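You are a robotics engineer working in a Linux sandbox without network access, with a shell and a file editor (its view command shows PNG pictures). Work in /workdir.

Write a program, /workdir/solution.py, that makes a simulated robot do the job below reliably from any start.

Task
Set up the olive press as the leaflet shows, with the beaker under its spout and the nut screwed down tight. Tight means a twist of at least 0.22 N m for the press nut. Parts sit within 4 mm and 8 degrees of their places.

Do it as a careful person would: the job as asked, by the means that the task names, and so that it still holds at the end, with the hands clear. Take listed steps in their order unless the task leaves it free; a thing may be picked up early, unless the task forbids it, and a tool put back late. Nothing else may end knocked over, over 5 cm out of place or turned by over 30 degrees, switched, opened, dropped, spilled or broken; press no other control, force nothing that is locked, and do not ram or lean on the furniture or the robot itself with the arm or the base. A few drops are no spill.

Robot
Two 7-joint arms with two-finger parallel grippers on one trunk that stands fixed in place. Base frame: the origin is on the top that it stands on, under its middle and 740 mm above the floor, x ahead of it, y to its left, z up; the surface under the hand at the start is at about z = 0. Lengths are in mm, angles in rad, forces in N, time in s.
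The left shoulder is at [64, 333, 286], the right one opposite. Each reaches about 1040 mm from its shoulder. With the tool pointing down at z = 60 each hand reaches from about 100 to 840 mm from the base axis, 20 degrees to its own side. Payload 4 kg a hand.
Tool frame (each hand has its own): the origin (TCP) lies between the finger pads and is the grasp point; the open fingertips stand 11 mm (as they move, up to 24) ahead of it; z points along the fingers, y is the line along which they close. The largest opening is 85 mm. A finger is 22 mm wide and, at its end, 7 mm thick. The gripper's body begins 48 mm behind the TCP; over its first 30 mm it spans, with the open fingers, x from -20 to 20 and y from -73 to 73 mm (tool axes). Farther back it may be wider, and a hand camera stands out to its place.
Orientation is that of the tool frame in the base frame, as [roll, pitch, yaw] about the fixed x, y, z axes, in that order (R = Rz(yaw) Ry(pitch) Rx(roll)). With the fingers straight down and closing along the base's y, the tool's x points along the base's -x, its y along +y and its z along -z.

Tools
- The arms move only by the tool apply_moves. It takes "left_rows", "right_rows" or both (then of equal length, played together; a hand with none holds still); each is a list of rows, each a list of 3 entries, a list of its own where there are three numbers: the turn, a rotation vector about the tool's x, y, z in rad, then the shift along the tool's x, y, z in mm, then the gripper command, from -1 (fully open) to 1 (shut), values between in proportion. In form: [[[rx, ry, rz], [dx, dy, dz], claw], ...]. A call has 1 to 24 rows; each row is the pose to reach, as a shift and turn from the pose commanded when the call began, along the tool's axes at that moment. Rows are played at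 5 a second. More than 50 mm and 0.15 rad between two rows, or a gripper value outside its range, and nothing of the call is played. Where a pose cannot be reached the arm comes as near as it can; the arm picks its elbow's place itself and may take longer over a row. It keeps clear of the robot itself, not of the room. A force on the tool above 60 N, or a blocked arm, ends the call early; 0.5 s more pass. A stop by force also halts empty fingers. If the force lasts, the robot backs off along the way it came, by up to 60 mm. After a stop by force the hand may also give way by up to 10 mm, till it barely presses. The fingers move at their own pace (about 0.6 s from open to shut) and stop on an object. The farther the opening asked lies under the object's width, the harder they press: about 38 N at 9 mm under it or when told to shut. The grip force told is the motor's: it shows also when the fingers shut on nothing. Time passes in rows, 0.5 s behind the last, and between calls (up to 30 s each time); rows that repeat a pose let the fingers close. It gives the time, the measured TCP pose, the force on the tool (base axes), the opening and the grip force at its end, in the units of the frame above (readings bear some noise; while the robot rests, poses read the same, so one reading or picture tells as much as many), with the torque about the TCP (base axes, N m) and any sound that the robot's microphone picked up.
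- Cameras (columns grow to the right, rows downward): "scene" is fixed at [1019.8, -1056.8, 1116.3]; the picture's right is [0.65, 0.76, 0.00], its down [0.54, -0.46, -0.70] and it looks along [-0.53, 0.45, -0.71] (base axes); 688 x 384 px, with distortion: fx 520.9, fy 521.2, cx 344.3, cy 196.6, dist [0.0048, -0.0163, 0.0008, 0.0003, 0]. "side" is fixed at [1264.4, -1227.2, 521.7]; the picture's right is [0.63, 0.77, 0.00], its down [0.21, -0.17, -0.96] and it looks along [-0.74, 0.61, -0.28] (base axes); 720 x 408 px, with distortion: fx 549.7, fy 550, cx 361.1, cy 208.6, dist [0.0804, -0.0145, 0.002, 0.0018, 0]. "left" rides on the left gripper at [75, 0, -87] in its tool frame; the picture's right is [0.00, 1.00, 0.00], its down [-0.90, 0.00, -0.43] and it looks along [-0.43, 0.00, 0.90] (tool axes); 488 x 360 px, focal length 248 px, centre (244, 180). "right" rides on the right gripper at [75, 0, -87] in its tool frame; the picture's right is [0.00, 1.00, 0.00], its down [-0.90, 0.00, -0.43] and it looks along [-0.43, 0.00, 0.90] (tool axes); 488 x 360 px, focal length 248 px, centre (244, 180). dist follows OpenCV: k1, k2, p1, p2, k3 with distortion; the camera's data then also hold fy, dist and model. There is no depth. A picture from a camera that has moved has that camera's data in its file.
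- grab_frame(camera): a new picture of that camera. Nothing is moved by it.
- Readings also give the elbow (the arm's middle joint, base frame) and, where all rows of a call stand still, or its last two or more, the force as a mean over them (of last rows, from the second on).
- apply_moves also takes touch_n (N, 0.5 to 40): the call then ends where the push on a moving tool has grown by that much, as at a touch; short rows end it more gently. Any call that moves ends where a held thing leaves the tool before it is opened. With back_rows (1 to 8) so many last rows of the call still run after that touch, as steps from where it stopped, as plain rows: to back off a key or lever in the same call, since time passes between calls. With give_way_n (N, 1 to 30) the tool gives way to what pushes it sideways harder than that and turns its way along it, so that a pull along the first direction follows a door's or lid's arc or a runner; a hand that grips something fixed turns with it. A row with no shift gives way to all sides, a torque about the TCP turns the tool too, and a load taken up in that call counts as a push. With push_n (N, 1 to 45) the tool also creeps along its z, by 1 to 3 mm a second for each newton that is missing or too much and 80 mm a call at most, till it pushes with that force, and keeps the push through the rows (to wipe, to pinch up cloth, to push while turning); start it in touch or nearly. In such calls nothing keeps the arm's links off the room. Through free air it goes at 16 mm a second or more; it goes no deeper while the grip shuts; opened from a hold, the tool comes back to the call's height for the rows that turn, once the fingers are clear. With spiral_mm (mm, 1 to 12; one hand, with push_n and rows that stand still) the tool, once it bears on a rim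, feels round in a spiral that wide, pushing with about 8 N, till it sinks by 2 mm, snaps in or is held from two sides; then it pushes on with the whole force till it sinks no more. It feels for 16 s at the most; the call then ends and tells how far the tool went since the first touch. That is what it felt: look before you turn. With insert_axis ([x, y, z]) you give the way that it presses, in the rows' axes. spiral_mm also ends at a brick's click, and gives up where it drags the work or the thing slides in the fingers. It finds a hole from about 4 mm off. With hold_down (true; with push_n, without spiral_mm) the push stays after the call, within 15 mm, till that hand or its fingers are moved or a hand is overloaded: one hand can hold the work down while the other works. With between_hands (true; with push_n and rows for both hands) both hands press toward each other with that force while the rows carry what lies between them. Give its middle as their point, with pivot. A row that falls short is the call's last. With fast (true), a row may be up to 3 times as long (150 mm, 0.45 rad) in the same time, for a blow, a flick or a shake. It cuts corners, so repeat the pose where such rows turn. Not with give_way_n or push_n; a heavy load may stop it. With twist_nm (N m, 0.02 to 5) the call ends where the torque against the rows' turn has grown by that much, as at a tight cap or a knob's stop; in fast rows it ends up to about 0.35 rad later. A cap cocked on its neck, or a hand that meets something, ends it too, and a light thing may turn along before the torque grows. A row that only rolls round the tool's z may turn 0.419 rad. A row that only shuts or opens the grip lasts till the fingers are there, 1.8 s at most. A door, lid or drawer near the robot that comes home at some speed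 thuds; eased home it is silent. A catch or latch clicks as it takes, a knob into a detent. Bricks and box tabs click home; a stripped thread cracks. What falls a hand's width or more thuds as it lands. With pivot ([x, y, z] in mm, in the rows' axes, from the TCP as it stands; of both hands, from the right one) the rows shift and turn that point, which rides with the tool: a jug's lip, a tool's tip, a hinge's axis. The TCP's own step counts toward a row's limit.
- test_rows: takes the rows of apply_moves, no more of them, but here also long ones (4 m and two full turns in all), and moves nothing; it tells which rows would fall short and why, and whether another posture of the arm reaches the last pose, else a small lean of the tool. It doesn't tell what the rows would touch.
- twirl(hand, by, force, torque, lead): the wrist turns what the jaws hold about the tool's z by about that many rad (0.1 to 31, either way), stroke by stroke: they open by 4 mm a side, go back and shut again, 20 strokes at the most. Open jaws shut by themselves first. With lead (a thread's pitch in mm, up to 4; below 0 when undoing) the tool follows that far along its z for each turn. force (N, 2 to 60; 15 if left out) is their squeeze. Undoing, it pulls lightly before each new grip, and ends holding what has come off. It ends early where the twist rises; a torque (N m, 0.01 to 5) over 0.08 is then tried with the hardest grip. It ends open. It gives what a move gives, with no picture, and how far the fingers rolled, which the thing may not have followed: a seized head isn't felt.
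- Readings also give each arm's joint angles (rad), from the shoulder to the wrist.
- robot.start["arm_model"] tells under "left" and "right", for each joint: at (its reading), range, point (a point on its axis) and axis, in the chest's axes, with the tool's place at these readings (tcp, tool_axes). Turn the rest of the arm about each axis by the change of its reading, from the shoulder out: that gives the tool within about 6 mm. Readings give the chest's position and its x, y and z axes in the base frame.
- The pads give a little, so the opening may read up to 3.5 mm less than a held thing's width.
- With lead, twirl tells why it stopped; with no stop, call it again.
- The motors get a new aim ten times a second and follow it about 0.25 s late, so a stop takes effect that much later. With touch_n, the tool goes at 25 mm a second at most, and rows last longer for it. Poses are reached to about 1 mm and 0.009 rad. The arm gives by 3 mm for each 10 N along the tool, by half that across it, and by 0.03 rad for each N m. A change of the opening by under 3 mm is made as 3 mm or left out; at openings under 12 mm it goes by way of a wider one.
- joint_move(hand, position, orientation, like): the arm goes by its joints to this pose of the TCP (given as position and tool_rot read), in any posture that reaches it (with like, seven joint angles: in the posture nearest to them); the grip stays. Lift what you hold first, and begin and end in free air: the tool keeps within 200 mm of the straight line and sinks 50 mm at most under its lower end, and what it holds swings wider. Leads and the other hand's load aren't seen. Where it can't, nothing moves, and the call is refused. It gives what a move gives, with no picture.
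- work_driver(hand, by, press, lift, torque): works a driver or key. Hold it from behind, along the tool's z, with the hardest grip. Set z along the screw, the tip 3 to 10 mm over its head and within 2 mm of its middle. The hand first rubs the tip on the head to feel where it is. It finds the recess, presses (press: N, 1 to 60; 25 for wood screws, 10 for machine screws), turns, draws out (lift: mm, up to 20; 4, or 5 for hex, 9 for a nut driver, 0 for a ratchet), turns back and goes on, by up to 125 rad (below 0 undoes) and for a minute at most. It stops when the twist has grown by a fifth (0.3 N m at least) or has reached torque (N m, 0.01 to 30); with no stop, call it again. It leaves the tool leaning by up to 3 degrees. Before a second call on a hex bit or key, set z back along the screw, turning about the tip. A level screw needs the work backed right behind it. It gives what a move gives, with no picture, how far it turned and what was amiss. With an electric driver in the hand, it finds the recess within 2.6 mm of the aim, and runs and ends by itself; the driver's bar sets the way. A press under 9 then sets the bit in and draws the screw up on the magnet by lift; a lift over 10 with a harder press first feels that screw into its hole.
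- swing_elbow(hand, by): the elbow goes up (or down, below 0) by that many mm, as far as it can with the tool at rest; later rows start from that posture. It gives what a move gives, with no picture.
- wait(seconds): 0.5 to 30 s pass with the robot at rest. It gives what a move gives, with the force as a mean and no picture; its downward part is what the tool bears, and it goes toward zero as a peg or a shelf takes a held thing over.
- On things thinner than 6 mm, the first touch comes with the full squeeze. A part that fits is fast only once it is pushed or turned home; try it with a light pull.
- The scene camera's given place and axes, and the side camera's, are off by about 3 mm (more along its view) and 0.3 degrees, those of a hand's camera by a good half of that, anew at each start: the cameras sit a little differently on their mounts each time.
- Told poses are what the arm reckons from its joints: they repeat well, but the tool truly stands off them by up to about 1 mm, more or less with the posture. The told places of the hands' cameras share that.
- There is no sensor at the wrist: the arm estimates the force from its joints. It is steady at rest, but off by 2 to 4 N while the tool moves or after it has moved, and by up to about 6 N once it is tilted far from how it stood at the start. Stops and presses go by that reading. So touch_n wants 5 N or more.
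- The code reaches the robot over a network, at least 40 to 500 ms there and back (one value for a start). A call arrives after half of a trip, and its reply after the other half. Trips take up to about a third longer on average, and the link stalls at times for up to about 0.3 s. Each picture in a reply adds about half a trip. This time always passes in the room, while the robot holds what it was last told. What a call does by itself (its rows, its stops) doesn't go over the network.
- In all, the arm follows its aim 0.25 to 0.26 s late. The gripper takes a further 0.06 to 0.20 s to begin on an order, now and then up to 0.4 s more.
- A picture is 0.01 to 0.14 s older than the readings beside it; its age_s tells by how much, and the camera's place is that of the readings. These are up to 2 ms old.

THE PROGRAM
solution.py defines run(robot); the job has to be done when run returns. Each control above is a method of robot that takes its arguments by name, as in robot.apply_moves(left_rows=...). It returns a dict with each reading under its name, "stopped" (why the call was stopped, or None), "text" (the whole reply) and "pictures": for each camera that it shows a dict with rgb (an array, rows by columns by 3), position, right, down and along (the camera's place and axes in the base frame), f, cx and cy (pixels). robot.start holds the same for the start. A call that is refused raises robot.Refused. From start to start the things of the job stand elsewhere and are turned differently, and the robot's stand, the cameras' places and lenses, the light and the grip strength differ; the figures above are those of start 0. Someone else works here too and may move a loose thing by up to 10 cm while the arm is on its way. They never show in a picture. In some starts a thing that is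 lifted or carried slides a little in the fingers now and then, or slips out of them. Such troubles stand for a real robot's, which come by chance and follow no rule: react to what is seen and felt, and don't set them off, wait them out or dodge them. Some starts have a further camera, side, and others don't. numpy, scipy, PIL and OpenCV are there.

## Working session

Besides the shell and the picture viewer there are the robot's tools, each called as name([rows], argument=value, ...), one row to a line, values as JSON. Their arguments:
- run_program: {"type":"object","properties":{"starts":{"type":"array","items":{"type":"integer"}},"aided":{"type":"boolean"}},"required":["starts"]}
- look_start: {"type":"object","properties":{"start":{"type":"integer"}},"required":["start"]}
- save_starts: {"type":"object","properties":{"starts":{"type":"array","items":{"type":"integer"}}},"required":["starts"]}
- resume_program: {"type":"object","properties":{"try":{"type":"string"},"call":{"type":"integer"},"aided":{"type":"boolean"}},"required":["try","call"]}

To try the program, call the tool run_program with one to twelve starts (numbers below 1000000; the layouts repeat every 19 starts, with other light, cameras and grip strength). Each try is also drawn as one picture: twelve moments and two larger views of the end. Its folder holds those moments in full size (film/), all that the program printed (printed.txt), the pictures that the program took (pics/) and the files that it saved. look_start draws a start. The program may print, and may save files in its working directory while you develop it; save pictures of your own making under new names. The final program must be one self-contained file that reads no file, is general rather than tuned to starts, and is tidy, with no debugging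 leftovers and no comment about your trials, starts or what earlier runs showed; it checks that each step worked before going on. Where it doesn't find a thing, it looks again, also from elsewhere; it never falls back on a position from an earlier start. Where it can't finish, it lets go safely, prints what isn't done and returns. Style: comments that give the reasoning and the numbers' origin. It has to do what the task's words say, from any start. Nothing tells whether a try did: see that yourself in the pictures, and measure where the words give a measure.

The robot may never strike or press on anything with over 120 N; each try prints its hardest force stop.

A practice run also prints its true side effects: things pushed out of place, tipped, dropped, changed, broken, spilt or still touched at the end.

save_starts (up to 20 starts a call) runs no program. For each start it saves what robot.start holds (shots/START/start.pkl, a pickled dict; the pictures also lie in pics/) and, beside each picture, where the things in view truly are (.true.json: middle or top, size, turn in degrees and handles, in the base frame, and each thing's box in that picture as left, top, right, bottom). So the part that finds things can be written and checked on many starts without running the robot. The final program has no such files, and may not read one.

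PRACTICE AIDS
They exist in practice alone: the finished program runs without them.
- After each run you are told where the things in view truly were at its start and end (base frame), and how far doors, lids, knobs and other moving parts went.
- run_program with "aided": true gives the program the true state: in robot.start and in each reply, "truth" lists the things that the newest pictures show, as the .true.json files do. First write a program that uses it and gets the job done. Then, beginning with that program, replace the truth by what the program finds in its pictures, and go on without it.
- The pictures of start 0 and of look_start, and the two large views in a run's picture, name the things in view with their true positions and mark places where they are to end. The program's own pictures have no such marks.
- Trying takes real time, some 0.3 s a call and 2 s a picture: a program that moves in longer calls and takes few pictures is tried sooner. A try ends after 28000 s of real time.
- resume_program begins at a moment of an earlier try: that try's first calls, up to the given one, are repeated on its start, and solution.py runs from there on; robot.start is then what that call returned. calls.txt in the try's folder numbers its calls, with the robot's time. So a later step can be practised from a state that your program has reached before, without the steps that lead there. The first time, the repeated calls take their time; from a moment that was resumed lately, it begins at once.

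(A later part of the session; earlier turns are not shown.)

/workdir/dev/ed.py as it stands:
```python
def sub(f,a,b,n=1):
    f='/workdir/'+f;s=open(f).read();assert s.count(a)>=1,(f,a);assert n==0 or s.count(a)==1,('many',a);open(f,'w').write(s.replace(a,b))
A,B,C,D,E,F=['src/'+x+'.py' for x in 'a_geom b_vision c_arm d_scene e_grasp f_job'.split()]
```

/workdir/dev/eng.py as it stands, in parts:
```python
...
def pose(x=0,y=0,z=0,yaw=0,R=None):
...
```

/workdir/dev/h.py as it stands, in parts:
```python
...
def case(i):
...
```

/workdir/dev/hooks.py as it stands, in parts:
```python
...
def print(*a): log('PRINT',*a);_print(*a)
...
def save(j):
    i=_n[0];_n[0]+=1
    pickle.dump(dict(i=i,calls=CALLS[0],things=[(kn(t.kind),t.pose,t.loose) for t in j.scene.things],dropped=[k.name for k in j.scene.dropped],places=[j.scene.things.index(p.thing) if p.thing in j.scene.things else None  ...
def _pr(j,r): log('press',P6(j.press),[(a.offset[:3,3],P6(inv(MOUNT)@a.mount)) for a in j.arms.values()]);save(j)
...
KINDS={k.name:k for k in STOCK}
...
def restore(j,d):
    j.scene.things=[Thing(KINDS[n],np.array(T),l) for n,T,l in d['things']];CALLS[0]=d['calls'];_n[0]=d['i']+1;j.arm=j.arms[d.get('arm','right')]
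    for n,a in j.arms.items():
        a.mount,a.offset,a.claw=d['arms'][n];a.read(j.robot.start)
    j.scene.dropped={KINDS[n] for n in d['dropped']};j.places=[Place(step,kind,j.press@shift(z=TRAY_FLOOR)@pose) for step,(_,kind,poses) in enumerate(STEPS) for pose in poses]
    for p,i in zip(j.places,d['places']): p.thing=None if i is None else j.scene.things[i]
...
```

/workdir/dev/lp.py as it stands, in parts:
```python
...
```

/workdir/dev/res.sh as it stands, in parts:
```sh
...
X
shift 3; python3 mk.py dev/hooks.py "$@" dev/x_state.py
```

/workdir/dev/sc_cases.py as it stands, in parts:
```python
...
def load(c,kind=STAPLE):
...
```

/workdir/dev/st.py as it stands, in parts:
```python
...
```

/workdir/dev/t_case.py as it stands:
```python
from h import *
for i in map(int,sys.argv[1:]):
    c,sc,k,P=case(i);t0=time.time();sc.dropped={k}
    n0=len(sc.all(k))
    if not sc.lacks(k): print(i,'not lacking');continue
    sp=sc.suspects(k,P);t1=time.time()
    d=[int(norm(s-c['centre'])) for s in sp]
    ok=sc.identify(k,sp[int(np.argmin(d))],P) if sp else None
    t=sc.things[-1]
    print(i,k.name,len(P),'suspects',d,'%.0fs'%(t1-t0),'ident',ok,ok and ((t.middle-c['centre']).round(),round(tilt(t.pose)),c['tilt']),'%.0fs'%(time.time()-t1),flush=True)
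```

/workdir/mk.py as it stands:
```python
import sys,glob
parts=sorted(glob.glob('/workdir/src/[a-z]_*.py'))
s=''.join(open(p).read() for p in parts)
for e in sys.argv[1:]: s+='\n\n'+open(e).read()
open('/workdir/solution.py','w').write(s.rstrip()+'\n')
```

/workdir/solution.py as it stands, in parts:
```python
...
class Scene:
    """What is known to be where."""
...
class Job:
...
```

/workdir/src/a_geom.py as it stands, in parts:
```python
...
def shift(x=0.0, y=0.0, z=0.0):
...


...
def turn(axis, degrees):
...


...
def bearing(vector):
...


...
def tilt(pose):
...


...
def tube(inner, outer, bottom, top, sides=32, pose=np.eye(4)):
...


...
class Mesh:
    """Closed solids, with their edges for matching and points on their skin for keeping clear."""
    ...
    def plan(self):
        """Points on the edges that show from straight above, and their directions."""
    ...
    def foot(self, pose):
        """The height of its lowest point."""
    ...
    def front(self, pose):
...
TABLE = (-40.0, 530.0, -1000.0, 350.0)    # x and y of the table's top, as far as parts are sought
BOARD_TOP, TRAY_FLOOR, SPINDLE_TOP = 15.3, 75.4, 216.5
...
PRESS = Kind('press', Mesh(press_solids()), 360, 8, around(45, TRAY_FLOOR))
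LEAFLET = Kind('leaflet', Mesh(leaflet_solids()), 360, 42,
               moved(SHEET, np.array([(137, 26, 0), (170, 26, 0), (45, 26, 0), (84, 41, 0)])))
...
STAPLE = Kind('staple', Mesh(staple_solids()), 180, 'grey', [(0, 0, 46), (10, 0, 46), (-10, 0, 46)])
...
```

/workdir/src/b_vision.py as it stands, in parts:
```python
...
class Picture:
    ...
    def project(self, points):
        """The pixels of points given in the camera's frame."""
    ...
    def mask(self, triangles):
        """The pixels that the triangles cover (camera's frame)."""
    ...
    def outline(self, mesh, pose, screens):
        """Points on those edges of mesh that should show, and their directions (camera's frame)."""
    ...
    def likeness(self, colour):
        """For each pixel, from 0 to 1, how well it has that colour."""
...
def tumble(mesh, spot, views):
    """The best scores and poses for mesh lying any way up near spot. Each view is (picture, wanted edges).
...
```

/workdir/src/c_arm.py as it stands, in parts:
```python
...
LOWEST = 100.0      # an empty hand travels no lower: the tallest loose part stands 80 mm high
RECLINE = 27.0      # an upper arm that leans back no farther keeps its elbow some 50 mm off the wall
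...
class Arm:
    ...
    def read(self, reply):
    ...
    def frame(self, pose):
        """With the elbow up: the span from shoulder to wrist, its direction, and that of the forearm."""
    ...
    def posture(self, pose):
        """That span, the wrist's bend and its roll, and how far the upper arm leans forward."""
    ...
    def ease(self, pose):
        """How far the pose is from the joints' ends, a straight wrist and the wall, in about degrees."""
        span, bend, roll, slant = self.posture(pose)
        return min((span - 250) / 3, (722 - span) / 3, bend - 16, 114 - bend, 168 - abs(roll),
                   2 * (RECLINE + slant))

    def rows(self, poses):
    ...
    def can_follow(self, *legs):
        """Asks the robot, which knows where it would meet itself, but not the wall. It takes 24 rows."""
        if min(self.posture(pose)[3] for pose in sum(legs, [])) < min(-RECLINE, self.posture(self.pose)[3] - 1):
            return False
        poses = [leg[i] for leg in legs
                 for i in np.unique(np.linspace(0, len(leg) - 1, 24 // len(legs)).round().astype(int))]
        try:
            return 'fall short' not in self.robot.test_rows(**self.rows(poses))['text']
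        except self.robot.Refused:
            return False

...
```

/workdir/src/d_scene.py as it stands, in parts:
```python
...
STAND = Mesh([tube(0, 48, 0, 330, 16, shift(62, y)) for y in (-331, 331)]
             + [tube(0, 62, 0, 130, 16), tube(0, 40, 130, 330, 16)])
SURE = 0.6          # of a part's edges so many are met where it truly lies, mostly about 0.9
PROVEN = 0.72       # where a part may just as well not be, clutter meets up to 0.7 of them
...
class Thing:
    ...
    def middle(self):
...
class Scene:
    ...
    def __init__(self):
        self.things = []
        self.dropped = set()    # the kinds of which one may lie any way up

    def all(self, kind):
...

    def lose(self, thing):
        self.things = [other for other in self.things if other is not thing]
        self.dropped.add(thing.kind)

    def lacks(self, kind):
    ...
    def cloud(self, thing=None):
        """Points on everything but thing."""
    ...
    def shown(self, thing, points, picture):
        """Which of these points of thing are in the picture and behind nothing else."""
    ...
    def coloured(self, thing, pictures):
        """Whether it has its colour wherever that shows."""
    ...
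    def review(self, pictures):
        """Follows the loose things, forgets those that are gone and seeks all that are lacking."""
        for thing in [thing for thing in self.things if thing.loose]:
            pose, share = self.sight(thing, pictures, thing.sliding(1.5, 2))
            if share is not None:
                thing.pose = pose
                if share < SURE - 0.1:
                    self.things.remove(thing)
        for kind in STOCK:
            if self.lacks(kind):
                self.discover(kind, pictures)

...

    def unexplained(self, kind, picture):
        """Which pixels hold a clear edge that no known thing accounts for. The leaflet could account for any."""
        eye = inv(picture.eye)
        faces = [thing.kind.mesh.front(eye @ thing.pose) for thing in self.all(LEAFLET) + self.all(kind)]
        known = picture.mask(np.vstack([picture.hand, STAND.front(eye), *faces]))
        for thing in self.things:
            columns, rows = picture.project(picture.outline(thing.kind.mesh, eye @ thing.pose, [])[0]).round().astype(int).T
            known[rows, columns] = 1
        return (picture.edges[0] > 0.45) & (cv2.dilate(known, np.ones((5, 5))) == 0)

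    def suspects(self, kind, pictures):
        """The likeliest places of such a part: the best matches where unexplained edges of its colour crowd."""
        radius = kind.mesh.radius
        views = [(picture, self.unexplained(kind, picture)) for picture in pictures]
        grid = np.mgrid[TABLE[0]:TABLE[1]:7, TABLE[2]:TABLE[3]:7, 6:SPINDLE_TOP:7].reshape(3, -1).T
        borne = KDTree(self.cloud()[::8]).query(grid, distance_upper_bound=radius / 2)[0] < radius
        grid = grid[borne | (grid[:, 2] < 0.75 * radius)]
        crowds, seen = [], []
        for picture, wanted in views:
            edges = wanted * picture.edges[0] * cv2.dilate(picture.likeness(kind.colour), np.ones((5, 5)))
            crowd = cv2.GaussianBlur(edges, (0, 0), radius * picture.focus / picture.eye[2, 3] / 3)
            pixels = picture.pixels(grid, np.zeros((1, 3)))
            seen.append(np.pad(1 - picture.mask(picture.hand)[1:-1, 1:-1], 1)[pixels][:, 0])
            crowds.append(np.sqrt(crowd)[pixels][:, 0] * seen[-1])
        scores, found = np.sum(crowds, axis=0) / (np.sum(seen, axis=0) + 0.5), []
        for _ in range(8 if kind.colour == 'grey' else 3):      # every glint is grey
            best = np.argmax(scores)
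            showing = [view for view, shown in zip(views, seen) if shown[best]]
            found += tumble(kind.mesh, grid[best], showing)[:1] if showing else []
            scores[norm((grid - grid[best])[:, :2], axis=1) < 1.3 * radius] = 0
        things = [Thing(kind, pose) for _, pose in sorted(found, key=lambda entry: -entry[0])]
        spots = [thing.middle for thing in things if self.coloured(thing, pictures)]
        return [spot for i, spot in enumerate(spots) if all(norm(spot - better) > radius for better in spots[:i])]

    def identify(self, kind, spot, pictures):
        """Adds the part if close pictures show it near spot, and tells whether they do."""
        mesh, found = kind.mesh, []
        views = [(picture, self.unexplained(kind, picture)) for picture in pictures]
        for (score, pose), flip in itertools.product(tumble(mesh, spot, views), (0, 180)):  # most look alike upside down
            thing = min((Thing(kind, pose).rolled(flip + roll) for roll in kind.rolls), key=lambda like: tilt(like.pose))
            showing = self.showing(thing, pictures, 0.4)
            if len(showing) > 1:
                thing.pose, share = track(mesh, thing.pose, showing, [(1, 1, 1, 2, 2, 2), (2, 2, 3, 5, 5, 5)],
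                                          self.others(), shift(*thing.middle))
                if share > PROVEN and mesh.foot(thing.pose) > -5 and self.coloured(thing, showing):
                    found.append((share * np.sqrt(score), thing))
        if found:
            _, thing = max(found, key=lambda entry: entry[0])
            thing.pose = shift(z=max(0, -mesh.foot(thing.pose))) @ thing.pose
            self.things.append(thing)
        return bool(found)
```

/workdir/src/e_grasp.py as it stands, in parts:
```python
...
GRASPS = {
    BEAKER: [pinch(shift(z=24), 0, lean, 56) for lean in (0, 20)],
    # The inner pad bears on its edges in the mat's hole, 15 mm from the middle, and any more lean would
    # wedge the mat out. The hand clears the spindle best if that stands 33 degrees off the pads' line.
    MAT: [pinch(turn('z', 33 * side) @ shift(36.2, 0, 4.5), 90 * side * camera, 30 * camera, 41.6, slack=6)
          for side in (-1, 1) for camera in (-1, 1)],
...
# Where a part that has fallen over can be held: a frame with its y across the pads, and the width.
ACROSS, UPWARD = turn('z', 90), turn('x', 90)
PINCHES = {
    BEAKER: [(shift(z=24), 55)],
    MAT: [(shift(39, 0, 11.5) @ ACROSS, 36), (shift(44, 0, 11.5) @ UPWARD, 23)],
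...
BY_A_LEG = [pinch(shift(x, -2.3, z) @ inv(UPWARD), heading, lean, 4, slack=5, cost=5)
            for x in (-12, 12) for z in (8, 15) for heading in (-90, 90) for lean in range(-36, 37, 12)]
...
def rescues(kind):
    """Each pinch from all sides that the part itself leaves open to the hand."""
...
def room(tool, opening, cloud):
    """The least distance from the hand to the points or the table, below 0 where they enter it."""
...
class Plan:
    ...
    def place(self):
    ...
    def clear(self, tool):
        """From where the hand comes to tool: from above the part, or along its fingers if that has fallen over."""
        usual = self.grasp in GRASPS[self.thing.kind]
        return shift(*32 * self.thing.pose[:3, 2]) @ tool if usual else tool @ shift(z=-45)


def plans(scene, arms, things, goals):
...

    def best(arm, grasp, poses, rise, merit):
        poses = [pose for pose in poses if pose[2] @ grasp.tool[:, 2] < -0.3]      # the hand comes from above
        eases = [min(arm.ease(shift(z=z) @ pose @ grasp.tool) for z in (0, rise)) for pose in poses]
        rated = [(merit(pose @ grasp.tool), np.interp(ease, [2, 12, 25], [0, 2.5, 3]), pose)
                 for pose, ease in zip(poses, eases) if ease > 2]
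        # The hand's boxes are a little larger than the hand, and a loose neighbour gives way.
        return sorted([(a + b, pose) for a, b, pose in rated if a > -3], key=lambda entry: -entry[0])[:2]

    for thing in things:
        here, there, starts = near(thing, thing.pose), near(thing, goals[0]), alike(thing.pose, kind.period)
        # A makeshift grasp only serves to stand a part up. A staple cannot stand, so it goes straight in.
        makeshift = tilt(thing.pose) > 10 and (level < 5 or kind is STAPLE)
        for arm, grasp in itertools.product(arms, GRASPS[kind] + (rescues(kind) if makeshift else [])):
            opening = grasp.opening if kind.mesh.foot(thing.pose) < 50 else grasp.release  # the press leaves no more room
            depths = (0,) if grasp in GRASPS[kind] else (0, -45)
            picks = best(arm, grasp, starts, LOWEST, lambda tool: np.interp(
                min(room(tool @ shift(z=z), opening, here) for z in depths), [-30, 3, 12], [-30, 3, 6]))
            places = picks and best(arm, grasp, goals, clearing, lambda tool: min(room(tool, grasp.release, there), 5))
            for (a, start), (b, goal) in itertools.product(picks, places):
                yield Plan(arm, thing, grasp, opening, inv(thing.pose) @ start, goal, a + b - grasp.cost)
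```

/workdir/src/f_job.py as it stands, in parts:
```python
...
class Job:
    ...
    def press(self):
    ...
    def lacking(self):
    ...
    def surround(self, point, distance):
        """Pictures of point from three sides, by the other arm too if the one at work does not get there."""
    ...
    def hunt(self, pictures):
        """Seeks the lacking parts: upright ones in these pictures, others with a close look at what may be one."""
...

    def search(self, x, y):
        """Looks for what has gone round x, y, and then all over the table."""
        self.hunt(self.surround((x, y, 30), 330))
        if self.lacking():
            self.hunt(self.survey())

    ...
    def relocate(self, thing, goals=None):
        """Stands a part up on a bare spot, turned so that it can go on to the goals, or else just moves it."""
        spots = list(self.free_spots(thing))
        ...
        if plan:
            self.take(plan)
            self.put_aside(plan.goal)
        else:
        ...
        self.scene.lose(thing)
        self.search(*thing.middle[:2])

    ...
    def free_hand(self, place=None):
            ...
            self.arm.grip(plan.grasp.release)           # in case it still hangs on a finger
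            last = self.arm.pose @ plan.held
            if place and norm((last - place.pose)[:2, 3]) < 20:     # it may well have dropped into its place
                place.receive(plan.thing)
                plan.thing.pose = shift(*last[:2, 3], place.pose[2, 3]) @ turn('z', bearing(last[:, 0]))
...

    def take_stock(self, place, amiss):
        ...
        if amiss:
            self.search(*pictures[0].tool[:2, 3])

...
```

```bash
cd /workdir; export OMP_NUM_THREADS=1 PYTHONPATH=$PYTHONPATH:dev; cat > /tmp/e.py <<'E'
from ed import *
a=open('/workdir/'+D).read()
old=a[a.index('    def unexplained(self'):a.index('    def identify(self')]
new='''    def unexplained(self, kind, picture):
        """The clear edges that no known thing accounts for. Those beside none of that kind's colour count half."""
        eye = inv(picture.eye)
        fronts = {thing: thing.kind.mesh.front(eye @ thing.pose) for thing in self.things}
        # The drawings of the leaflet and the thread of the spindle could pass for anything.
        faces = [fronts[thing] for thing in self.all(LEAFLET) + self.all(kind)]
        faces += [SPINDLE.front(eye @ press.pose) for press in self.all(PRESS)]
        known = picture.mask(np.vstack([picture.hand, STAND.front(eye), *faces]))
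        for thing in self.things:
            screens = [front for other, front in fronts.items() if other is not thing]
            points, _ = picture.outline(thing.kind.mesh, eye @ thing.pose, screens)
            columns, rows = picture.project(points).round().astype(int).T
            known[rows, columns] = 1
        wide = np.ones((5, 5))
        clear = (picture.edges[0] > 0.45) & (cv2.dilate(known, wide) == 0)
        return clear * (1 + cv2.dilate(picture.likeness(kind.colour), wide)) / 2

    def suspects(self, kind, pictures):
        """The likeliest places of such a part: the best matches where unexplained edges of its colour crowd."""
        radius = kind.mesh.radius
        views = [(picture, self.unexplained(kind, picture)) for picture in pictures]
        grid = np.mgrid[TABLE[0]:TABLE[1]:7, TABLE[2]:TABLE[3]:7, 6:SPINDLE_TOP:7].reshape(3, -1).T
        borne = KDTree(self.cloud()[::8]).query(grid, distance_upper_bound=radius / 2)[0] < radius
        grid = grid[borne | (grid[:, 2] < 0.75 * radius)]
        crowds, seen = [], []
        for picture, wanted in views:
            edges = np.maximum(2 * wanted - 1, 0) * picture.edges[0] ** (3 if kind is STAPLE else 1)    # steel gleams
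            crowd = cv2.GaussianBlur(edges, (0, 0), radius * picture.focus / picture.eye[2, 3] / 3)
            pixels = picture.pixels(grid, np.zeros((1, 3)))
            seen.append(np.pad(1 - picture.mask(picture.hand)[1:-1, 1:-1], 1)[pixels][:, 0])
            crowds.append(np.sqrt(crowd)[pixels][:, 0] * seen[-1])
        scores, found = np.sum(crowds, axis=0) / (np.sum(seen, axis=0) + 0.5), []
        if kind in self.last:       # most parts come to rest near where they fell
            scores *= np.interp(norm((grid - self.last[kind])[:, :2], axis=1), [50, 200], [1.3, 1])
        for _ in range(6 if kind.colour == 'grey' else 3):      # every glint is grey
            best = np.argmax(scores)
            showing = [view for view, shown in zip(views, seen) if shown[best]]
            found += tumble(kind.mesh, grid[best], showing)[:1] if showing else []
            scores[norm((grid - grid[best])[:, :2], axis=1) < 1.3 * radius] = 0
        things = [Thing(kind, pose) for _, pose in sorted(found, key=lambda entry: -entry[0])]
        spots = [thing.middle for thing in things if self.coloured(thing, pictures)]
        return [spot for i, spot in enumerate(spots) if all(norm(spot - better) > radius for better in spots[:i])]

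'''
sub(D,old,new)
sub(D,'''SURE = 0.6 ''','''SPINDLE = Mesh([tube(0, 7.5, TRAY_FLOOR, SPINDLE_TOP, 16)])
SURE = 0.6 ''')
sub(D,'''        self.dropped = set()    # the kinds of which one may lie any way up
''','''        self.last = {}          # for each kind, where one was before it went out of sight
        self.dropped = set()    # the kinds of which one may lie any way up
''')
sub(D,'''    def lose(self, thing):
        self.things = [other for other in self.things if other is not thing]
        self.dropped.add(thing.kind)
''','''    def forget(self, thing):
        self.things = [other for other in self.things if other is not thing]
        self.last[thing.kind] = thing.middle

    def lose(self, thing):
        self.forget(thing)
        self.dropped.add(thing.kind)
''')
sub(D,'''                    self.things.remove(thing)
''','''                    self.forget(thing)
''')
sub(F,'''    def search(self, x, y):
        """Looks for what has gone round x, y, and then all over the table."""
        self.hunt(self.surround((x, y, 30), 330))
''','''    def search(self):
        """Looks round where a lacking part was last, or else under the hand, and then all over the table."""
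        spot = next((self.scene.last[kind] for kind in self.lacking() if kind in self.scene.last), self.arm.pose[:3, 3])
        self.hunt(self.surround((*spot[:2], 30), 330))
''')
sub(F,"self.search(*thing.middle[:2])","self.search()")
sub(F,"self.search(*pictures[0].tool[:2, 3])","self.search()")
sub(F,'''            last = self.arm.pose @ plan.held
            if place and norm((last - place.pose)[:2, 3]) < 20:     # it may well have dropped into its place
''','''            last = plan.thing.pose = self.arm.pose @ plan.held
            if place and norm((last - place.pose)[:2, 3]) < 20:     # it may well have dropped into its place
''')
# grasps
sub(E,'''    def best(arm, grasp, poses, rise, merit):''','''    def best(arm, grasp, poses, rise, merit, least=-3):''')
sub(E,"if a > -3]","if a > least]")
a=open('/workdir/'+E).read()
old=a[a.index('        # A makeshift grasp only serves'):a.index('            places = picks and')]
new='''        # A makeshift grasp only serves to stand a part up. A staple cannot stand, so it goes straight in.
        makeshifts = rescues(kind) if tilt(thing.pose) > 10 and (level < 5 or kind is STAPLE) else []
        makeshifts = [grasp for grasp in makeshifts if level < 5 or grasp not in BY_A_LEG]
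        cramped = kind.mesh.foot(thing.pose) > 50       # in the press, where nothing should give way
        for arm, grasp in itertools.product(arms, GRASPS[kind] + makeshifts):
            opening = grasp.release if cramped else grasp.opening
            backs = [shift(z=z) for z in ((0,) if grasp in GRASPS[kind] else (0, -BACK))]
            picks = best(arm, grasp, starts, LOWEST, least=-1 if cramped else -3, merit=lambda tool: np.interp(
                min(room(tool @ back, opening, here) for back in backs), [-30, 3, 12], [-30, 3, 6]))
'''
sub(E,old,new)
sub(E,"tool @ shift(z=-45)","tool @ shift(z=-BACK)")
sub(E,'''ACROSS, UPWARD = turn('z', 90), turn('x', 90)
''','''ACROSS, UPWARD = turn('z', 90), turn('x', 90)
BACK = 45.0     # from so far back along its fingers, a pad's length, the hand comes to such a part
''')
# arm
sub(C,'''        span, bend, roll, slant = self.posture(pose)
        return min((span - 250) / 3, (722 - span) / 3, bend - 16, 114 - bend, 168 - abs(roll),
                   2 * (RECLINE + slant))
''','''        span, bend, roll, _ = self.posture(pose)
        return min((span - 250) / 3, (722 - span) / 3, bend - 16, 114 - bend, 168 - abs(roll), self.leeway(pose))

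    def leeway(self, pose):
        """How far the elbow is from the wall, and the hand from getting behind the shoulder, in about degrees."""
        return min(2 * (RECLINE + self.posture(pose)[3]), 112 - abs(bearing(self.frame(pose)[1])))
''')
sub(C,'''        if min(self.posture(pose)[3] for pose in sum(legs, [])) < min(-RECLINE, self.posture(self.pose)[3] - 1):
''','''        if min(map(self.leeway, sum(legs, []))) < min(0, self.leeway(self.pose) - 2):
''')
sub('dev/hooks.py',"dropped=[k.name for k in j.scene.dropped],","dropped=[k.name for k in j.scene.dropped],last={k.name:v for k,v in j.scene.last.items()},")
sub('dev/hooks.py',"    j.scene.dropped={","    j.scene.last={KINDS[n]:v for n,v in d.get('last',{}).items()};j.scene.dropped={")
E
python3 /tmp/e.py; python3 mk.py; cat > /tmp/a.py <<'E'
from sc_cases import *
import time
C=pickle.load(open('dev/sc.pkl','rb'))
for i in (0,2,5,10,14,15,16,18,19):
    c=C[i];sc,P=load(c);sc.last[STAPLE]=c['truth']+[30,-30,0];t0=time.time()
    print(i,len(P),[int(norm(s-c['truth'])) for s in sc.suspects(STAPLE,P)],c['old'],'%.0fs'%(time.time()-t0),flush=True)
E
python3 /tmp/a.py; timeout 330 python3 dev/t_case.py 0 1 4 5 7 9 12 13 20 26
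```

```text
0 3 [39, 197, 3, 209, 124] [42, 327, 1, 101, 199] 22s
2 3 [280, 4, 198] [280, 6, 227, 169, 198, 293, 191] 20s
5 3 [1, 174, 101, 178, 158] [3, 352, 234, 376, 140, 158, 201] 20s
10 3 [5, 159, 231, 333, 144] [18, 242, 424, 373, 331, 145] 17s
14 3 [3, 167, 105, 195, 226] [223, 202, 214] 19s
15 7 [1, 159, 204, 234] [225, 359, 610, 226, 375, 137, 180] 20s
16 3 [18, 222, 91] [90, 234, 18, 227, 185] 20s
18 7 [78, 144, 195] [358, 225, 239, 328, 311, 370, 176] 15s
19 3 [3, 165, 116, 185] [329, 200, 169, 156, 167, 193] 19s
0 beaker 3 suspects [0, 44, 114] 19s ident True (array([-1.,  1.,  0.]), 1, 0) 7s
1 basket half 5 suspects [1] 21s ident True (array([-0., -0., -1.]), 90, 90) 36s
4 thrust disc 5 suspects [1, 213, 158] 17s ident True (array([1., 0., 1.]), 10, 10) 12s
5 nut 5 suspects [551, 0, 350] 13s ident False False 7s
7 beaker 5 suspects [1, 306, 343, 204, 275, 97] 25s ident True (array([-0., -0.,  1.]), 1, 0) 13s
9 beaker 5 suspects [3, 205] 35s ident False False 12s
12 basket half 4 suspects [37] 15s ident True (array([13.,  3., -0.]), 98, 90) 10s
13 beaker 3 suspects [2, 176, 240] 20s ident True (array([ 0., -1.,  1.]), 32, 33) 8s
20 beaker 5 suspects [2, 134] 29s ident True (array([-0.,  0.,  1.]), 0, 0) 12s
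```

```bash
cd /workdir; python3 mk.py; wc -l solution.py; grep -c "pickle" solution.py
```

```text
1717 solution.py
0
```

run_program(starts=[73,74])

```text
start 73: the program ran to its end; ended at 1168 s after 687 calls; force stops 0; side effects: none; picture: runs/032_start73/film.png
truly, at the start (base frame, mm): oil beaker middle [176.0, -724.0, 23.0], turned 92.0 degrees; filled press mat middle [425.0, -510.0, 12.0], turned 105.0 degrees; filled press mat middle [422.0, -683.0, 12.0], turned 117.0 degrees; basket half middle [200.0, -539.0, 40.0], turned 73.0 degrees; basket staple middle [310.0, -504.0, 37.0], turned 96.0 degrees; half plate middle [423.0, -105.0, 16.0], turned 93.0 degrees; basket half middle [134.0, -74.0, 40.0], turned 69.0 degrees; basket staple middle [304.0, -448.0, 37.0], turned 96.0 degrees; half plate middle [434.0, 43.0, 16.0], turned 100.0 degrees; press block middle [299.0, -144.0, 12.0], turned 106.0 degrees; press block middle [308.0, -91.0, 12.0], turned 91.0 degrees; press block middle [292.0, -10.0, 12.0], turned 86.0 degrees; press block middle [320.0, 38.0, 12.0], turned 97.0 degrees; thrust disc middle [282.0, -696.0, 9.0], turned 94.0 degrees; press nut middle [274.0, 106.0, 11.0], turned 171.0 degrees; staple rest middle [307.0, -476.0, 20.0], turned 96.0 degrees
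truly, at the end (base frame, mm): oil beaker middle [374.0, -299.0, 39.0], turned -148.0 degrees; filled press mat middle [246.0, -301.0, 87.0], turned 120.0 degrees; filled press mat middle [246.0, -300.0, 110.0], turned 73.0 degrees; basket half middle [283.0, -299.0, 115.0], turned -91.0 degrees; basket staple middle [246.0, -217.0, 140.0], turned -89.0 degrees; half plate middle [214.0, -300.0, 137.0], turned 90.0 degrees; basket half middle [207.0, -300.0, 115.0], turned 90.0 degrees; basket staple middle [244.0, -381.0, 140.0], turned 92.0 degrees; half plate middle [276.0, -300.0, 137.0], turned -90.0 degrees; press block middle [276.0, -298.0, 169.0], turned -179.0 degrees; press block middle [214.0, -300.0, 169.0], turned 0.0 degrees; press block middle [245.0, -331.0, 145.0], turned 90.0 degrees; press block middle [245.0, -268.0, 145.0], turned 90.0 degrees; thrust disc middle [245.0, -299.0, 190.0], turned -131.0 degrees; press nut middle [245.0, -300.0, 210.0], turned -24.0 degrees
The press is set up and its nut is tight.

start 74: the program ran to its end; ended at 1078 s after 670 calls; force stops 0; side effects: none; picture: runs/032_start74/film.png
truly, at the start (base frame, mm): oil beaker middle [179.0, -700.0, 23.0], turned 81.0 degrees; filled press mat middle [437.0, -497.0, 12.0], turned 99.0 degrees; filled press mat middle [413.0, -711.0, 12.0], turned 110.0 degrees; basket half middle [189.0, -525.0, 40.0], turned 91.0 degrees; basket staple middle [303.0, -570.0, 37.0], turned 82.0 degrees; half plate middle [455.0, -95.0, 16.0], turned 73.0 degrees; basket half middle [143.0, -48.0, 40.0], turned 63.0 degrees; basket staple middle [311.0, -515.0, 37.0], turned 82.0 degrees; half plate middle [438.0, 71.0, 16.0], turned 84.0 degrees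; press block middle [351.0, -143.0, 12.0], turned 93.0 degrees; press block middle [275.0, -75.0, 12.0], turned 86.0 degrees; press block middle [287.0, -9.0, 12.0], turned 88.0 degrees; press block middle [325.0, 38.0, 12.0], turned 84.0 degrees; thrust disc middle [276.0, -724.0, 9.0], turned 79.0 degrees; press nut middle [147.0, 126.0, 11.0], turned 159.0 degrees; staple rest middle [307.0, -543.0, 20.0], turned 82.0 degrees
truly, at the end (base frame, mm): oil beaker middle [374.0, -300.0, 39.0], turned 81.0 degrees; filled press mat middle [246.0, -300.0, 110.0], turned 113.0 degrees; filled press mat middle [244.0, -299.0, 87.0], turned 65.0 degrees; basket half middle [282.0, -298.0, 115.0], turned -90.0 degrees; basket staple middle [245.0, -216.0, 140.0], turned -89.0 degrees; half plate middle [213.0, -300.0, 137.0], turned 90.0 degrees; basket half middle [207.0, -299.0, 115.0], turned 90.0 degrees; basket staple middle [245.0, -381.0, 140.0], turned 91.0 degrees; half plate middle [275.0, -300.0, 137.0], turned -90.0 degrees; press block middle [245.0, -268.0, 145.0], turned 90.0 degrees; press block middle [246.0, -331.0, 145.0], turned 90.0 degrees; press block middle [276.0, -298.0, 169.0], turned -180.0 degrees; press block middle [214.0, -299.0, 169.0], turned -180.0 degrees; thrust disc middle [245.0, -300.0, 190.0], turned 79.0 degrees; press nut middle [245.0, -300.0, 210.0], turned 162.0 degrees; staple rest middle [307.0, -543.0, 20.0], turned 82.0 degrees
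The press is set up and its nut is tight.
```

```bash
cd /workdir; export OMP_NUM_THREADS=1 PYTHONPATH=$PYTHONPATH:dev; cat > /tmp/a.py <<'E'
from h import *
import solution
tr=solution.track;R=[]
def t2(*a,**k): r=tr(*a,**k);R.append(round(r[1],2));return r
solution.track=t2
for i in 5,9:
    c,sc,k,P=case(i);sc.dropped={k}
    un=Scene.unexplained
    for mode in 0,1:
        Scene.unexplained=un if mode==0 else (lambda s,k,p:un(s,k,p)>0)
        R.clear();n=len(sc.things);ok=sc.identify(k,np.array(c['centre'],float),P);sc.things=sc.things[:n]
        print(i,k.name,c['centre'],c['tilt'],mode,ok,sorted(R)[::-1][:4],[int(norm(p.eye[:3,3]-c['centre'])) for p in P],flush=True)
    Scene.unexplained=un
E
python3 /tmp/a.py
cat >> dev/x_drop.py <<'E'
_fill=Job.fill
def _fill2(j,place):
    if place.tries>7 or CALLS[0]>2300: raise RuntimeError('dev cap')
    return _fill(j,place)
Job.fill=_fill2
E
python3 mk.py dev/hooks.py dev/x_drop.py
```

```text
5 nut [425. -54.  17.] 90 0 False [] [404, 380, 514, 747, 790]
5 nut [425. -54.  17.] 90 1 False [] [404, 380, 514, 747, 790]
9 beaker [ 404. -629.   26.] 86 0 False [np.float64(0.66), np.float64(0.66), np.float64(0.65), np.float64(0.65)] [217, 335, 345, 331, 345]
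9 beaker [ 404. -629.   26.] 86 1 False [np.float64(0.66), np.float64(0.66), np.float64(0.65), np.float64(0.65)] [217, 335, 345, 331, 345]
```

run_program(starts=[75,76,77,78,79,80], aided=true)

```text
start 75: the program ran to its end; ended at 1711 s after 917 calls; force stops 0; side effects: none; picture: runs/033_start75/film.png
truly, at the start (base frame, mm): oil beaker middle [194.0, -757.0, 23.0], turned 65.0 degrees; filled press mat middle [443.0, -569.0, 12.0], turned 93.0 degrees; filled press mat middle [440.0, -715.0, 12.0], turned 94.0 degrees; basket half middle [200.0, -591.0, 40.0], turned 78.0 degrees; basket staple middle [314.0, -593.0, 37.0], turned 92.0 degrees; half plate middle [431.0, -133.0, 16.0], turned 88.0 degrees; basket half middle [118.0, -127.0, 40.0], turned 109.0 degrees; basket staple middle [312.0, -537.0, 37.0], turned 92.0 degrees; half plate middle [443.0, 23.0, 16.0], turned 89.0 degrees; press block middle [339.0, -179.0, 12.0], turned 100.0 degrees; press block middle [267.0, -118.0, 12.0], turned 95.0 degrees; press block middle [309.0, -67.0, 12.0], turned 91.0 degrees; press block middle [312.0, 12.0, 12.0], turned 76.0 degrees; thrust disc middle [291.0, -771.0, 9.0], turned 87.0 degrees; press nut middle [166.0, 42.0, 11.0], turned -171.0 degrees; leaflet middle [-21.0, -680.0, 133.0], turned 85.0 degrees
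truly, at the end (base frame, mm): oil beaker middle [374.0, -349.0, 39.0], turned -157.0 degrees; filled press mat middle [246.0, -350.0, 110.0], turned 47.0 degrees; filled press mat middle [244.0, -350.0, 87.0], turned 33.0 degrees; basket half middle [208.0, -350.0, 115.0], turned 90.0 degrees; basket staple middle [320.0, -593.0, 37.0], turned 96.0 degrees; half plate middle [431.0, -133.0, 16.0], turned 88.0 degrees; basket half middle [282.0, -350.0, 115.0], turned -90.0 degrees; basket staple middle [376.0, -684.0, 4.0], turned -139.0 degrees; half plate middle [443.0, 23.0, 16.0], turned 89.0 degrees; press block middle [339.0, -179.0, 12.0], turned 100.0 degrees; press block middle [267.0, -118.0, 12.0], turned 95.0 degrees; press block middle [309.0, -67.0, 12.0], turned 91.0 degrees; press block middle [312.0, 12.0, 12.0], turned 76.0 degrees; thrust disc middle [291.0, -771.0, 9.0], turned 87.0 degrees; press nut middle [166.0, 42.0, 11.0], turned -171.0 degrees; staple rest middle [318.0, -565.0, 20.0], turned 96.0 degrees
Setback: forced drop.
Setback: forced drop.
Setback: the fingers did not close on the staple.
Setback: the fingers did not close on the staple.
Setback: the fingers did not close on the staple.
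Setback: forced drop.
CRASH RuntimeError('dev cap')

start 76: the program ran to its end; ended at 1614 s after 820 calls; force stops 0; side effects: none; picture: runs/033_start76/film.png
truly, at the start (base frame, mm): oil beaker middle [157.0, -734.0, 23.0], turned 96.0 degrees; filled press mat middle [412.0, -502.0, 12.0], turned 94.0 degrees; filled press mat middle [419.0, -711.0, 12.0], turned 91.0 degrees; basket half middle [174.0, -526.0, 40.0], turned 78.0 degrees; basket staple middle [299.0, -530.0, 37.0], turned 88.0 degrees; half plate middle [450.0, -103.0, 16.0], turned 102.0 degrees; basket half middle [139.0, -81.0, 40.0], turned 78.0 degrees; basket staple middle [301.0, -474.0, 37.0], turned 88.0 degrees; half plate middle [463.0, 68.0, 16.0], turned 90.0 degrees; press block middle [261.0, -149.0, 12.0], turned 90.0 degrees; press block middle [293.0, -98.0, 12.0], turned 101.0 degrees; press block middle [259.0, -23.0, 12.0], turned 72.0 degrees; press block middle [320.0, 36.0, 12.0], turned 90.0 degrees; thrust disc middle [283.0, -729.0, 9.0], turned 103.0 degrees; press nut middle [291.0, 111.0, 11.0], turned -150.0 degrees; staple rest middle [300.0, -502.0, 20.0], turned 88.0 degrees
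truly, at the end (base frame, mm): oil beaker middle [374.0, -300.0, 39.0], turned -39.0 degrees; filled press mat middle [246.0, -300.0, 110.0], turned 107.0 degrees; filled press mat middle [246.0, -300.0, 87.0], turned 45.0 degrees; basket half middle [400.0, -642.0, 40.0], turned -61.0 degrees; basket staple middle [299.0, -530.0, 37.0], turned 88.0 degrees; half plate middle [450.0, -103.0, 16.0], turned 102.0 degrees; basket half middle [208.0, -300.0, 115.0], turned 90.0 degrees; basket staple middle [301.0, -474.0, 37.0], turned 88.0 degrees; half plate middle [463.0, 68.0, 16.0], turned 90.0 degrees; press block middle [261.0, -149.0, 12.0], turned 90.0 degrees; press block middle [293.0, -98.0, 12.0], turned 101.0 degrees; press block middle [259.0, -23.0, 12.0], turned 72.0 degrees; press block middle [320.0, 36.0, 12.0], turned 90.0 degrees; thrust disc middle [283.0, -729.0, 9.0], turned 103.0 degrees; press nut middle [291.0, 111.0, 11.0], turned -150.0 degrees; staple rest middle [300.0, -502.0, 20.0], turned 88.0 degrees
Setback: forced drop.
CRASH RuntimeError('dev cap')

start 77: the program ran to its end; ended at 2243 s after 1463 calls; force stops 0; side effects: none; picture: runs/033_start77/film.png
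truly, at the start (base frame, mm): oil beaker middle [184.0, -697.0, 23.0], turned 90.0 degrees; filled press mat middle [428.0, -510.0, 12.0], turned 106.0 degrees; filled press mat middle [440.0, -688.0, 12.0], turned 97.0 degrees; basket half middle [206.0, -525.0, 40.0], turned 91.0 degrees; basket staple middle [303.0, -521.0, 37.0], turned 105.0 degrees; half plate middle [466.0, -98.0, 16.0], turned 97.0 degrees; basket half middle [155.0, -71.0, 40.0], turned 93.0 degrees; basket staple middle [288.0, -467.0, 37.0], turned 105.0 degrees; half plate middle [445.0, 58.0, 16.0], turned 85.0 degrees; press block middle [335.0, -157.0, 12.0], turned 80.0 degrees; press block middle [309.0, -80.0, 12.0], turned 86.0 degrees; press block middle [325.0, -18.0, 12.0], turned 93.0 degrees; press block middle [269.0, 41.0, 12.0], turned 111.0 degrees; thrust disc middle [279.0, -705.0, 9.0], turned 83.0 degrees; press nut middle [286.0, 148.0, 11.0], turned 172.0 degrees; staple rest middle [295.0, -494.0, 20.0], turned 105.0 degrees
truly, at the end (base frame, mm): oil beaker middle [375.0, -300.0, 39.0], turned -45.0 degrees; filled press mat middle [245.0, -300.0, 87.0], turned 122.0 degrees; filled press mat middle [246.0, -299.0, 110.0], turned 36.0 degrees; basket half middle [282.0, -300.0, 115.0], turned -90.0 degrees; basket staple middle [245.0, -381.0, 140.0], turned -93.0 degrees; half plate middle [216.0, -300.0, 137.0], turned 90.0 degrees; basket half middle [207.0, -298.0, 115.0], turned 90.0 degrees; basket staple middle [244.0, -217.0, 140.0], turned -92.0 degrees; half plate middle [277.0, -300.0, 137.0], turned -90.0 degrees; press block middle [276.0, -298.0, 169.0], turned -180.0 degrees; press block middle [215.0, -299.0, 169.0], turned -180.0 degrees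; press block middle [247.0, -331.0, 145.0], turned 90.0 degrees; press block middle [246.0, -269.0, 145.0], turned 90.0 degrees; thrust disc middle [246.0, -300.0, 190.0], turned 8.0 degrees; press nut middle [245.0, -300.0, 210.0], turned -21.0 degrees
Setback: forced drop.
Setback: forced drop.
Setback: forced drop.
Setback: forced drop.
Setback: the staple catches on something.
Setback: the staple catches on something.
Setback: forced drop.
Setback: the fingers did not close on the nut.
The press is set up and its nut is tight.

start 78: the program ran to its end; ended at 3279 s after 1886 calls; force stops 0; side effects: none; picture: runs/033_start78/film.png
truly, at the start (base frame, mm): oil beaker middle [183.0, -680.0, 23.0], turned 94.0 degrees; filled press mat middle [428.0, -504.0, 12.0], turned 91.0 degrees; filled press mat middle [426.0, -667.0, 12.0], turned 108.0 degrees; basket half middle [216.0, -515.0, 40.0], turned 84.0 degrees; basket staple middle [310.0, -533.0, 37.0], turned 91.0 degrees; half plate middle [431.0, -98.0, 16.0], turned 80.0 degrees; basket half middle [185.0, -45.0, 40.0], turned 67.0 degrees; basket staple middle [309.0, -477.0, 37.0], turned 91.0 degrees; half plate middle [423.0, 74.0, 16.0], turned 94.0 degrees; press block middle [316.0, -136.0, 12.0], turned 112.0 degrees; press block middle [311.0, -69.0, 12.0], turned 96.0 degrees; press block middle [329.0, -23.0, 12.0], turned 92.0 degrees; press block middle [320.0, 25.0, 12.0], turned 88.0 degrees; thrust disc middle [288.0, -696.0, 9.0], turned 70.0 degrees; press nut middle [299.0, 106.0, 11.0], turned 165.0 degrees; staple rest middle [310.0, -505.0, 20.0], turned 91.0 degrees
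truly, at the end (base frame, mm): oil beaker middle [374.0, -300.0, 39.0], turned -112.0 degrees; filled press mat middle [246.0, -300.0, 110.0], turned 106.0 degrees; filled press mat middle [245.0, -299.0, 87.0], turned -171.0 degrees; basket half middle [283.0, -300.0, 115.0], turned -90.0 degrees; basket staple middle [245.0, -217.0, 140.0], turned -91.0 degrees; half plate middle [214.0, -300.0, 137.0], turned 90.0 degrees; basket half middle [208.0, -300.0, 115.0], turned 90.0 degrees; basket staple middle [246.0, -382.0, 140.0], turned -90.0 degrees; half plate middle [276.0, -300.0, 137.0], turned -90.0 degrees; press block middle [247.0, -331.0, 145.0], turned 90.0 degrees; press block middle [214.0, -299.0, 169.0], turned 0.0 degrees; press block middle [276.0, -298.0, 169.0], turned -180.0 degrees; press block middle [246.0, -269.0, 145.0], turned -90.0 degrees; thrust disc middle [245.0, -300.0, 190.0], turned -5.0 degrees; press nut middle [245.0, -300.0, 210.0], turned -25.0 degrees
Setback: the fingers did not close on the beaker.
Setback: forced drop.
Setback: the beaker is not where it was put.
Setback: forced drop.
Setback: forced drop.
Setback: forced drop.
Setback: the staple catches on something.
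Setback: forced drop.
Setback: forced drop.
Setback: forced drop.
The press is set up and its nut is tight.

start 79: the program ran to its end; ended at 3327 s after 1926 calls; force stops 0; side effects: none; picture: runs/033_start79/film.png
truly, at the start (base frame, mm): oil beaker middle [159.0, -725.0, 23.0], turned 83.0 degrees; filled press mat middle [434.0, -498.0, 12.0], turned 96.0 degrees; filled press mat middle [397.0, -698.0, 12.0], turned 88.0 degrees; basket half middle [171.0, -544.0, 40.0], turned 97.0 degrees; basket staple middle [298.0, -572.0, 37.0], turned 102.0 degrees; half plate middle [456.0, -106.0, 16.0], turned 84.0 degrees; basket half middle [86.0, -171.0, 40.0], turned 82.0 degrees; basket staple middle [286.0, -517.0, 37.0], turned 102.0 degrees; half plate middle [352.0, 127.0, 16.0], turned 91.0 degrees; press block middle [323.0, -141.0, 12.0], turned 101.0 degrees; press block middle [266.0, -78.0, 12.0], turned 77.0 degrees; press block middle [276.0, -18.0, 12.0], turned 89.0 degrees; press block middle [334.0, 26.0, 12.0], turned 95.0 degrees; thrust disc middle [276.0, -685.0, 9.0], turned 89.0 degrees; press nut middle [184.0, 99.0, 11.0], turned 164.0 degrees; staple rest middle [292.0, -545.0, 20.0], turned 102.0 degrees
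truly, at the end (base frame, mm): oil beaker middle [375.0, -302.0, 39.0], turned 6.0 degrees; filled press mat middle [245.0, -301.0, 110.0], turned 146.0 degrees; filled press mat middle [246.0, -300.0, 87.0], turned 109.0 degrees; basket half middle [207.0, -299.0, 115.0], turned 89.0 degrees; basket staple middle [245.0, -217.0, 140.0], turned 85.0 degrees; half plate middle [214.0, -300.0, 137.0], turned 90.0 degrees; basket half middle [282.0, -301.0, 115.0], turned -91.0 degrees; basket staple middle [244.0, -383.0, 140.0], turned 87.0 degrees; half plate middle [276.0, -301.0, 137.0], turned -90.0 degrees; press block middle [246.0, -269.0, 145.0], turned 90.0 degrees; press block middle [276.0, -299.0, 169.0], turned -180.0 degrees; press block middle [214.0, -300.0, 169.0], turned -179.0 degrees; press block middle [246.0, -331.0, 145.0], turned 90.0 degrees; thrust disc middle [245.0, -301.0, 190.0], turned 15.0 degrees; press nut middle [245.0, -300.0, 210.0], turned 151.0 degrees; staple rest middle [293.0, -545.0, 20.0], turned 102.0 degrees
Setback: the fingers did not close on the mat.
Setback: forced drop.
Setback: forced drop.
Setback: the left arm did not arrive (stopped in row 10 (left hand): the held thing left the tool; the commanded pose is now the measured one).
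Setback: forced drop.
Setback: forced drop.
Setback: forced drop.
Setback: the right arm did not arrive (stopped in row 2 (right hand): the force on the tool changed by as much as was asked; the commanded pose now lies on the row's line, as far along as the tool got).
Setback: the right arm did not arrive (stopped in row 3 (right hand): the force on the tool changed by as much as was asked; the commanded pose now lies on the row's line, as far along as the tool got).
Setback: forced drop.
Setback: forced drop.
The press is set up and its nut is tight.

start 80: the program ran to its end; ended at 1738 s after 954 calls; force stops 0; side effects: bp half0 on the floor; picture: runs/033_start80/film.png
truly, at the start (base frame, mm): oil beaker middle [185.0, -732.0, 23.0], turned 84.0 degrees; filled press mat middle [420.0, -526.0, 12.0], turned 85.0 degrees; filled press mat middle [443.0, -666.0, 12.0], turned 92.0 degrees; basket half middle [194.0, -523.0, 40.0], turned 89.0 degrees; basket staple middle [308.0, -529.0, 37.0], turned 102.0 degrees; half plate middle [445.0, -97.0, 16.0], turned 96.0 degrees; basket half middle [197.0, -73.0, 40.0], turned 74.0 degrees; basket staple middle [296.0, -474.0, 37.0], turned 102.0 degrees; half plate middle [450.0, 54.0, 16.0], turned 91.0 degrees; press block middle [340.0, -139.0, 12.0], turned 104.0 degrees; press block middle [331.0, -77.0, 12.0], turned 88.0 degrees; press block middle [322.0, -14.0, 12.0], turned 96.0 degrees; press block middle [325.0, 37.0, 12.0], turned 82.0 degrees; thrust disc middle [293.0, -636.0, 9.0], turned 104.0 degrees; press nut middle [247.0, 106.0, 11.0], turned 163.0 degrees; staple rest middle [302.0, -502.0, 20.0], turned 102.0 degrees
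truly, at the end (base frame, mm): oil beaker middle [374.0, -300.0, 39.0], turned 84.0 degrees; filled press mat middle [245.0, -300.0, 110.0], turned 101.0 degrees; filled press mat middle [245.0, -300.0, 87.0], turned 16.0 degrees; basket half middle [1291.0, -449.0, -705.0], turned -91.0 degrees; basket staple middle [308.0, -529.0, 37.0], turned 102.0 degrees; half plate middle [445.0, -97.0, 16.0], turned 96.0 degrees; basket half middle [208.0, -300.0, 115.0], turned 89.0 degrees; basket staple middle [296.0, -474.0, 37.0], turned 102.0 degrees; half plate middle [450.0, 54.0, 16.0], turned 91.0 degrees; press block middle [340.0, -139.0, 12.0], turned 104.0 degrees; press block middle [331.0, -77.0, 12.0], turned 88.0 degrees; press block middle [322.0, -14.0, 12.0], turned 96.0 degrees; press block middle [325.0, 37.0, 12.0], turned 82.0 degrees; thrust disc middle [293.0, -636.0, 9.0], turned 104.0 degrees; press nut middle [247.0, 106.0, 11.0], turned 163.0 degrees; staple rest middle [302.0, -502.0, 20.0], turned 102.0 degrees
Setback: forced drop.
Setback: no basket half is in sight.
Setback: no basket half is in sight.
Setback: no basket half is in sight.
Setback: no basket half is in sight.
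Setback: no basket half is in sight.
Setback: no basket half is in sight.
CRASH RuntimeError('dev cap')
```

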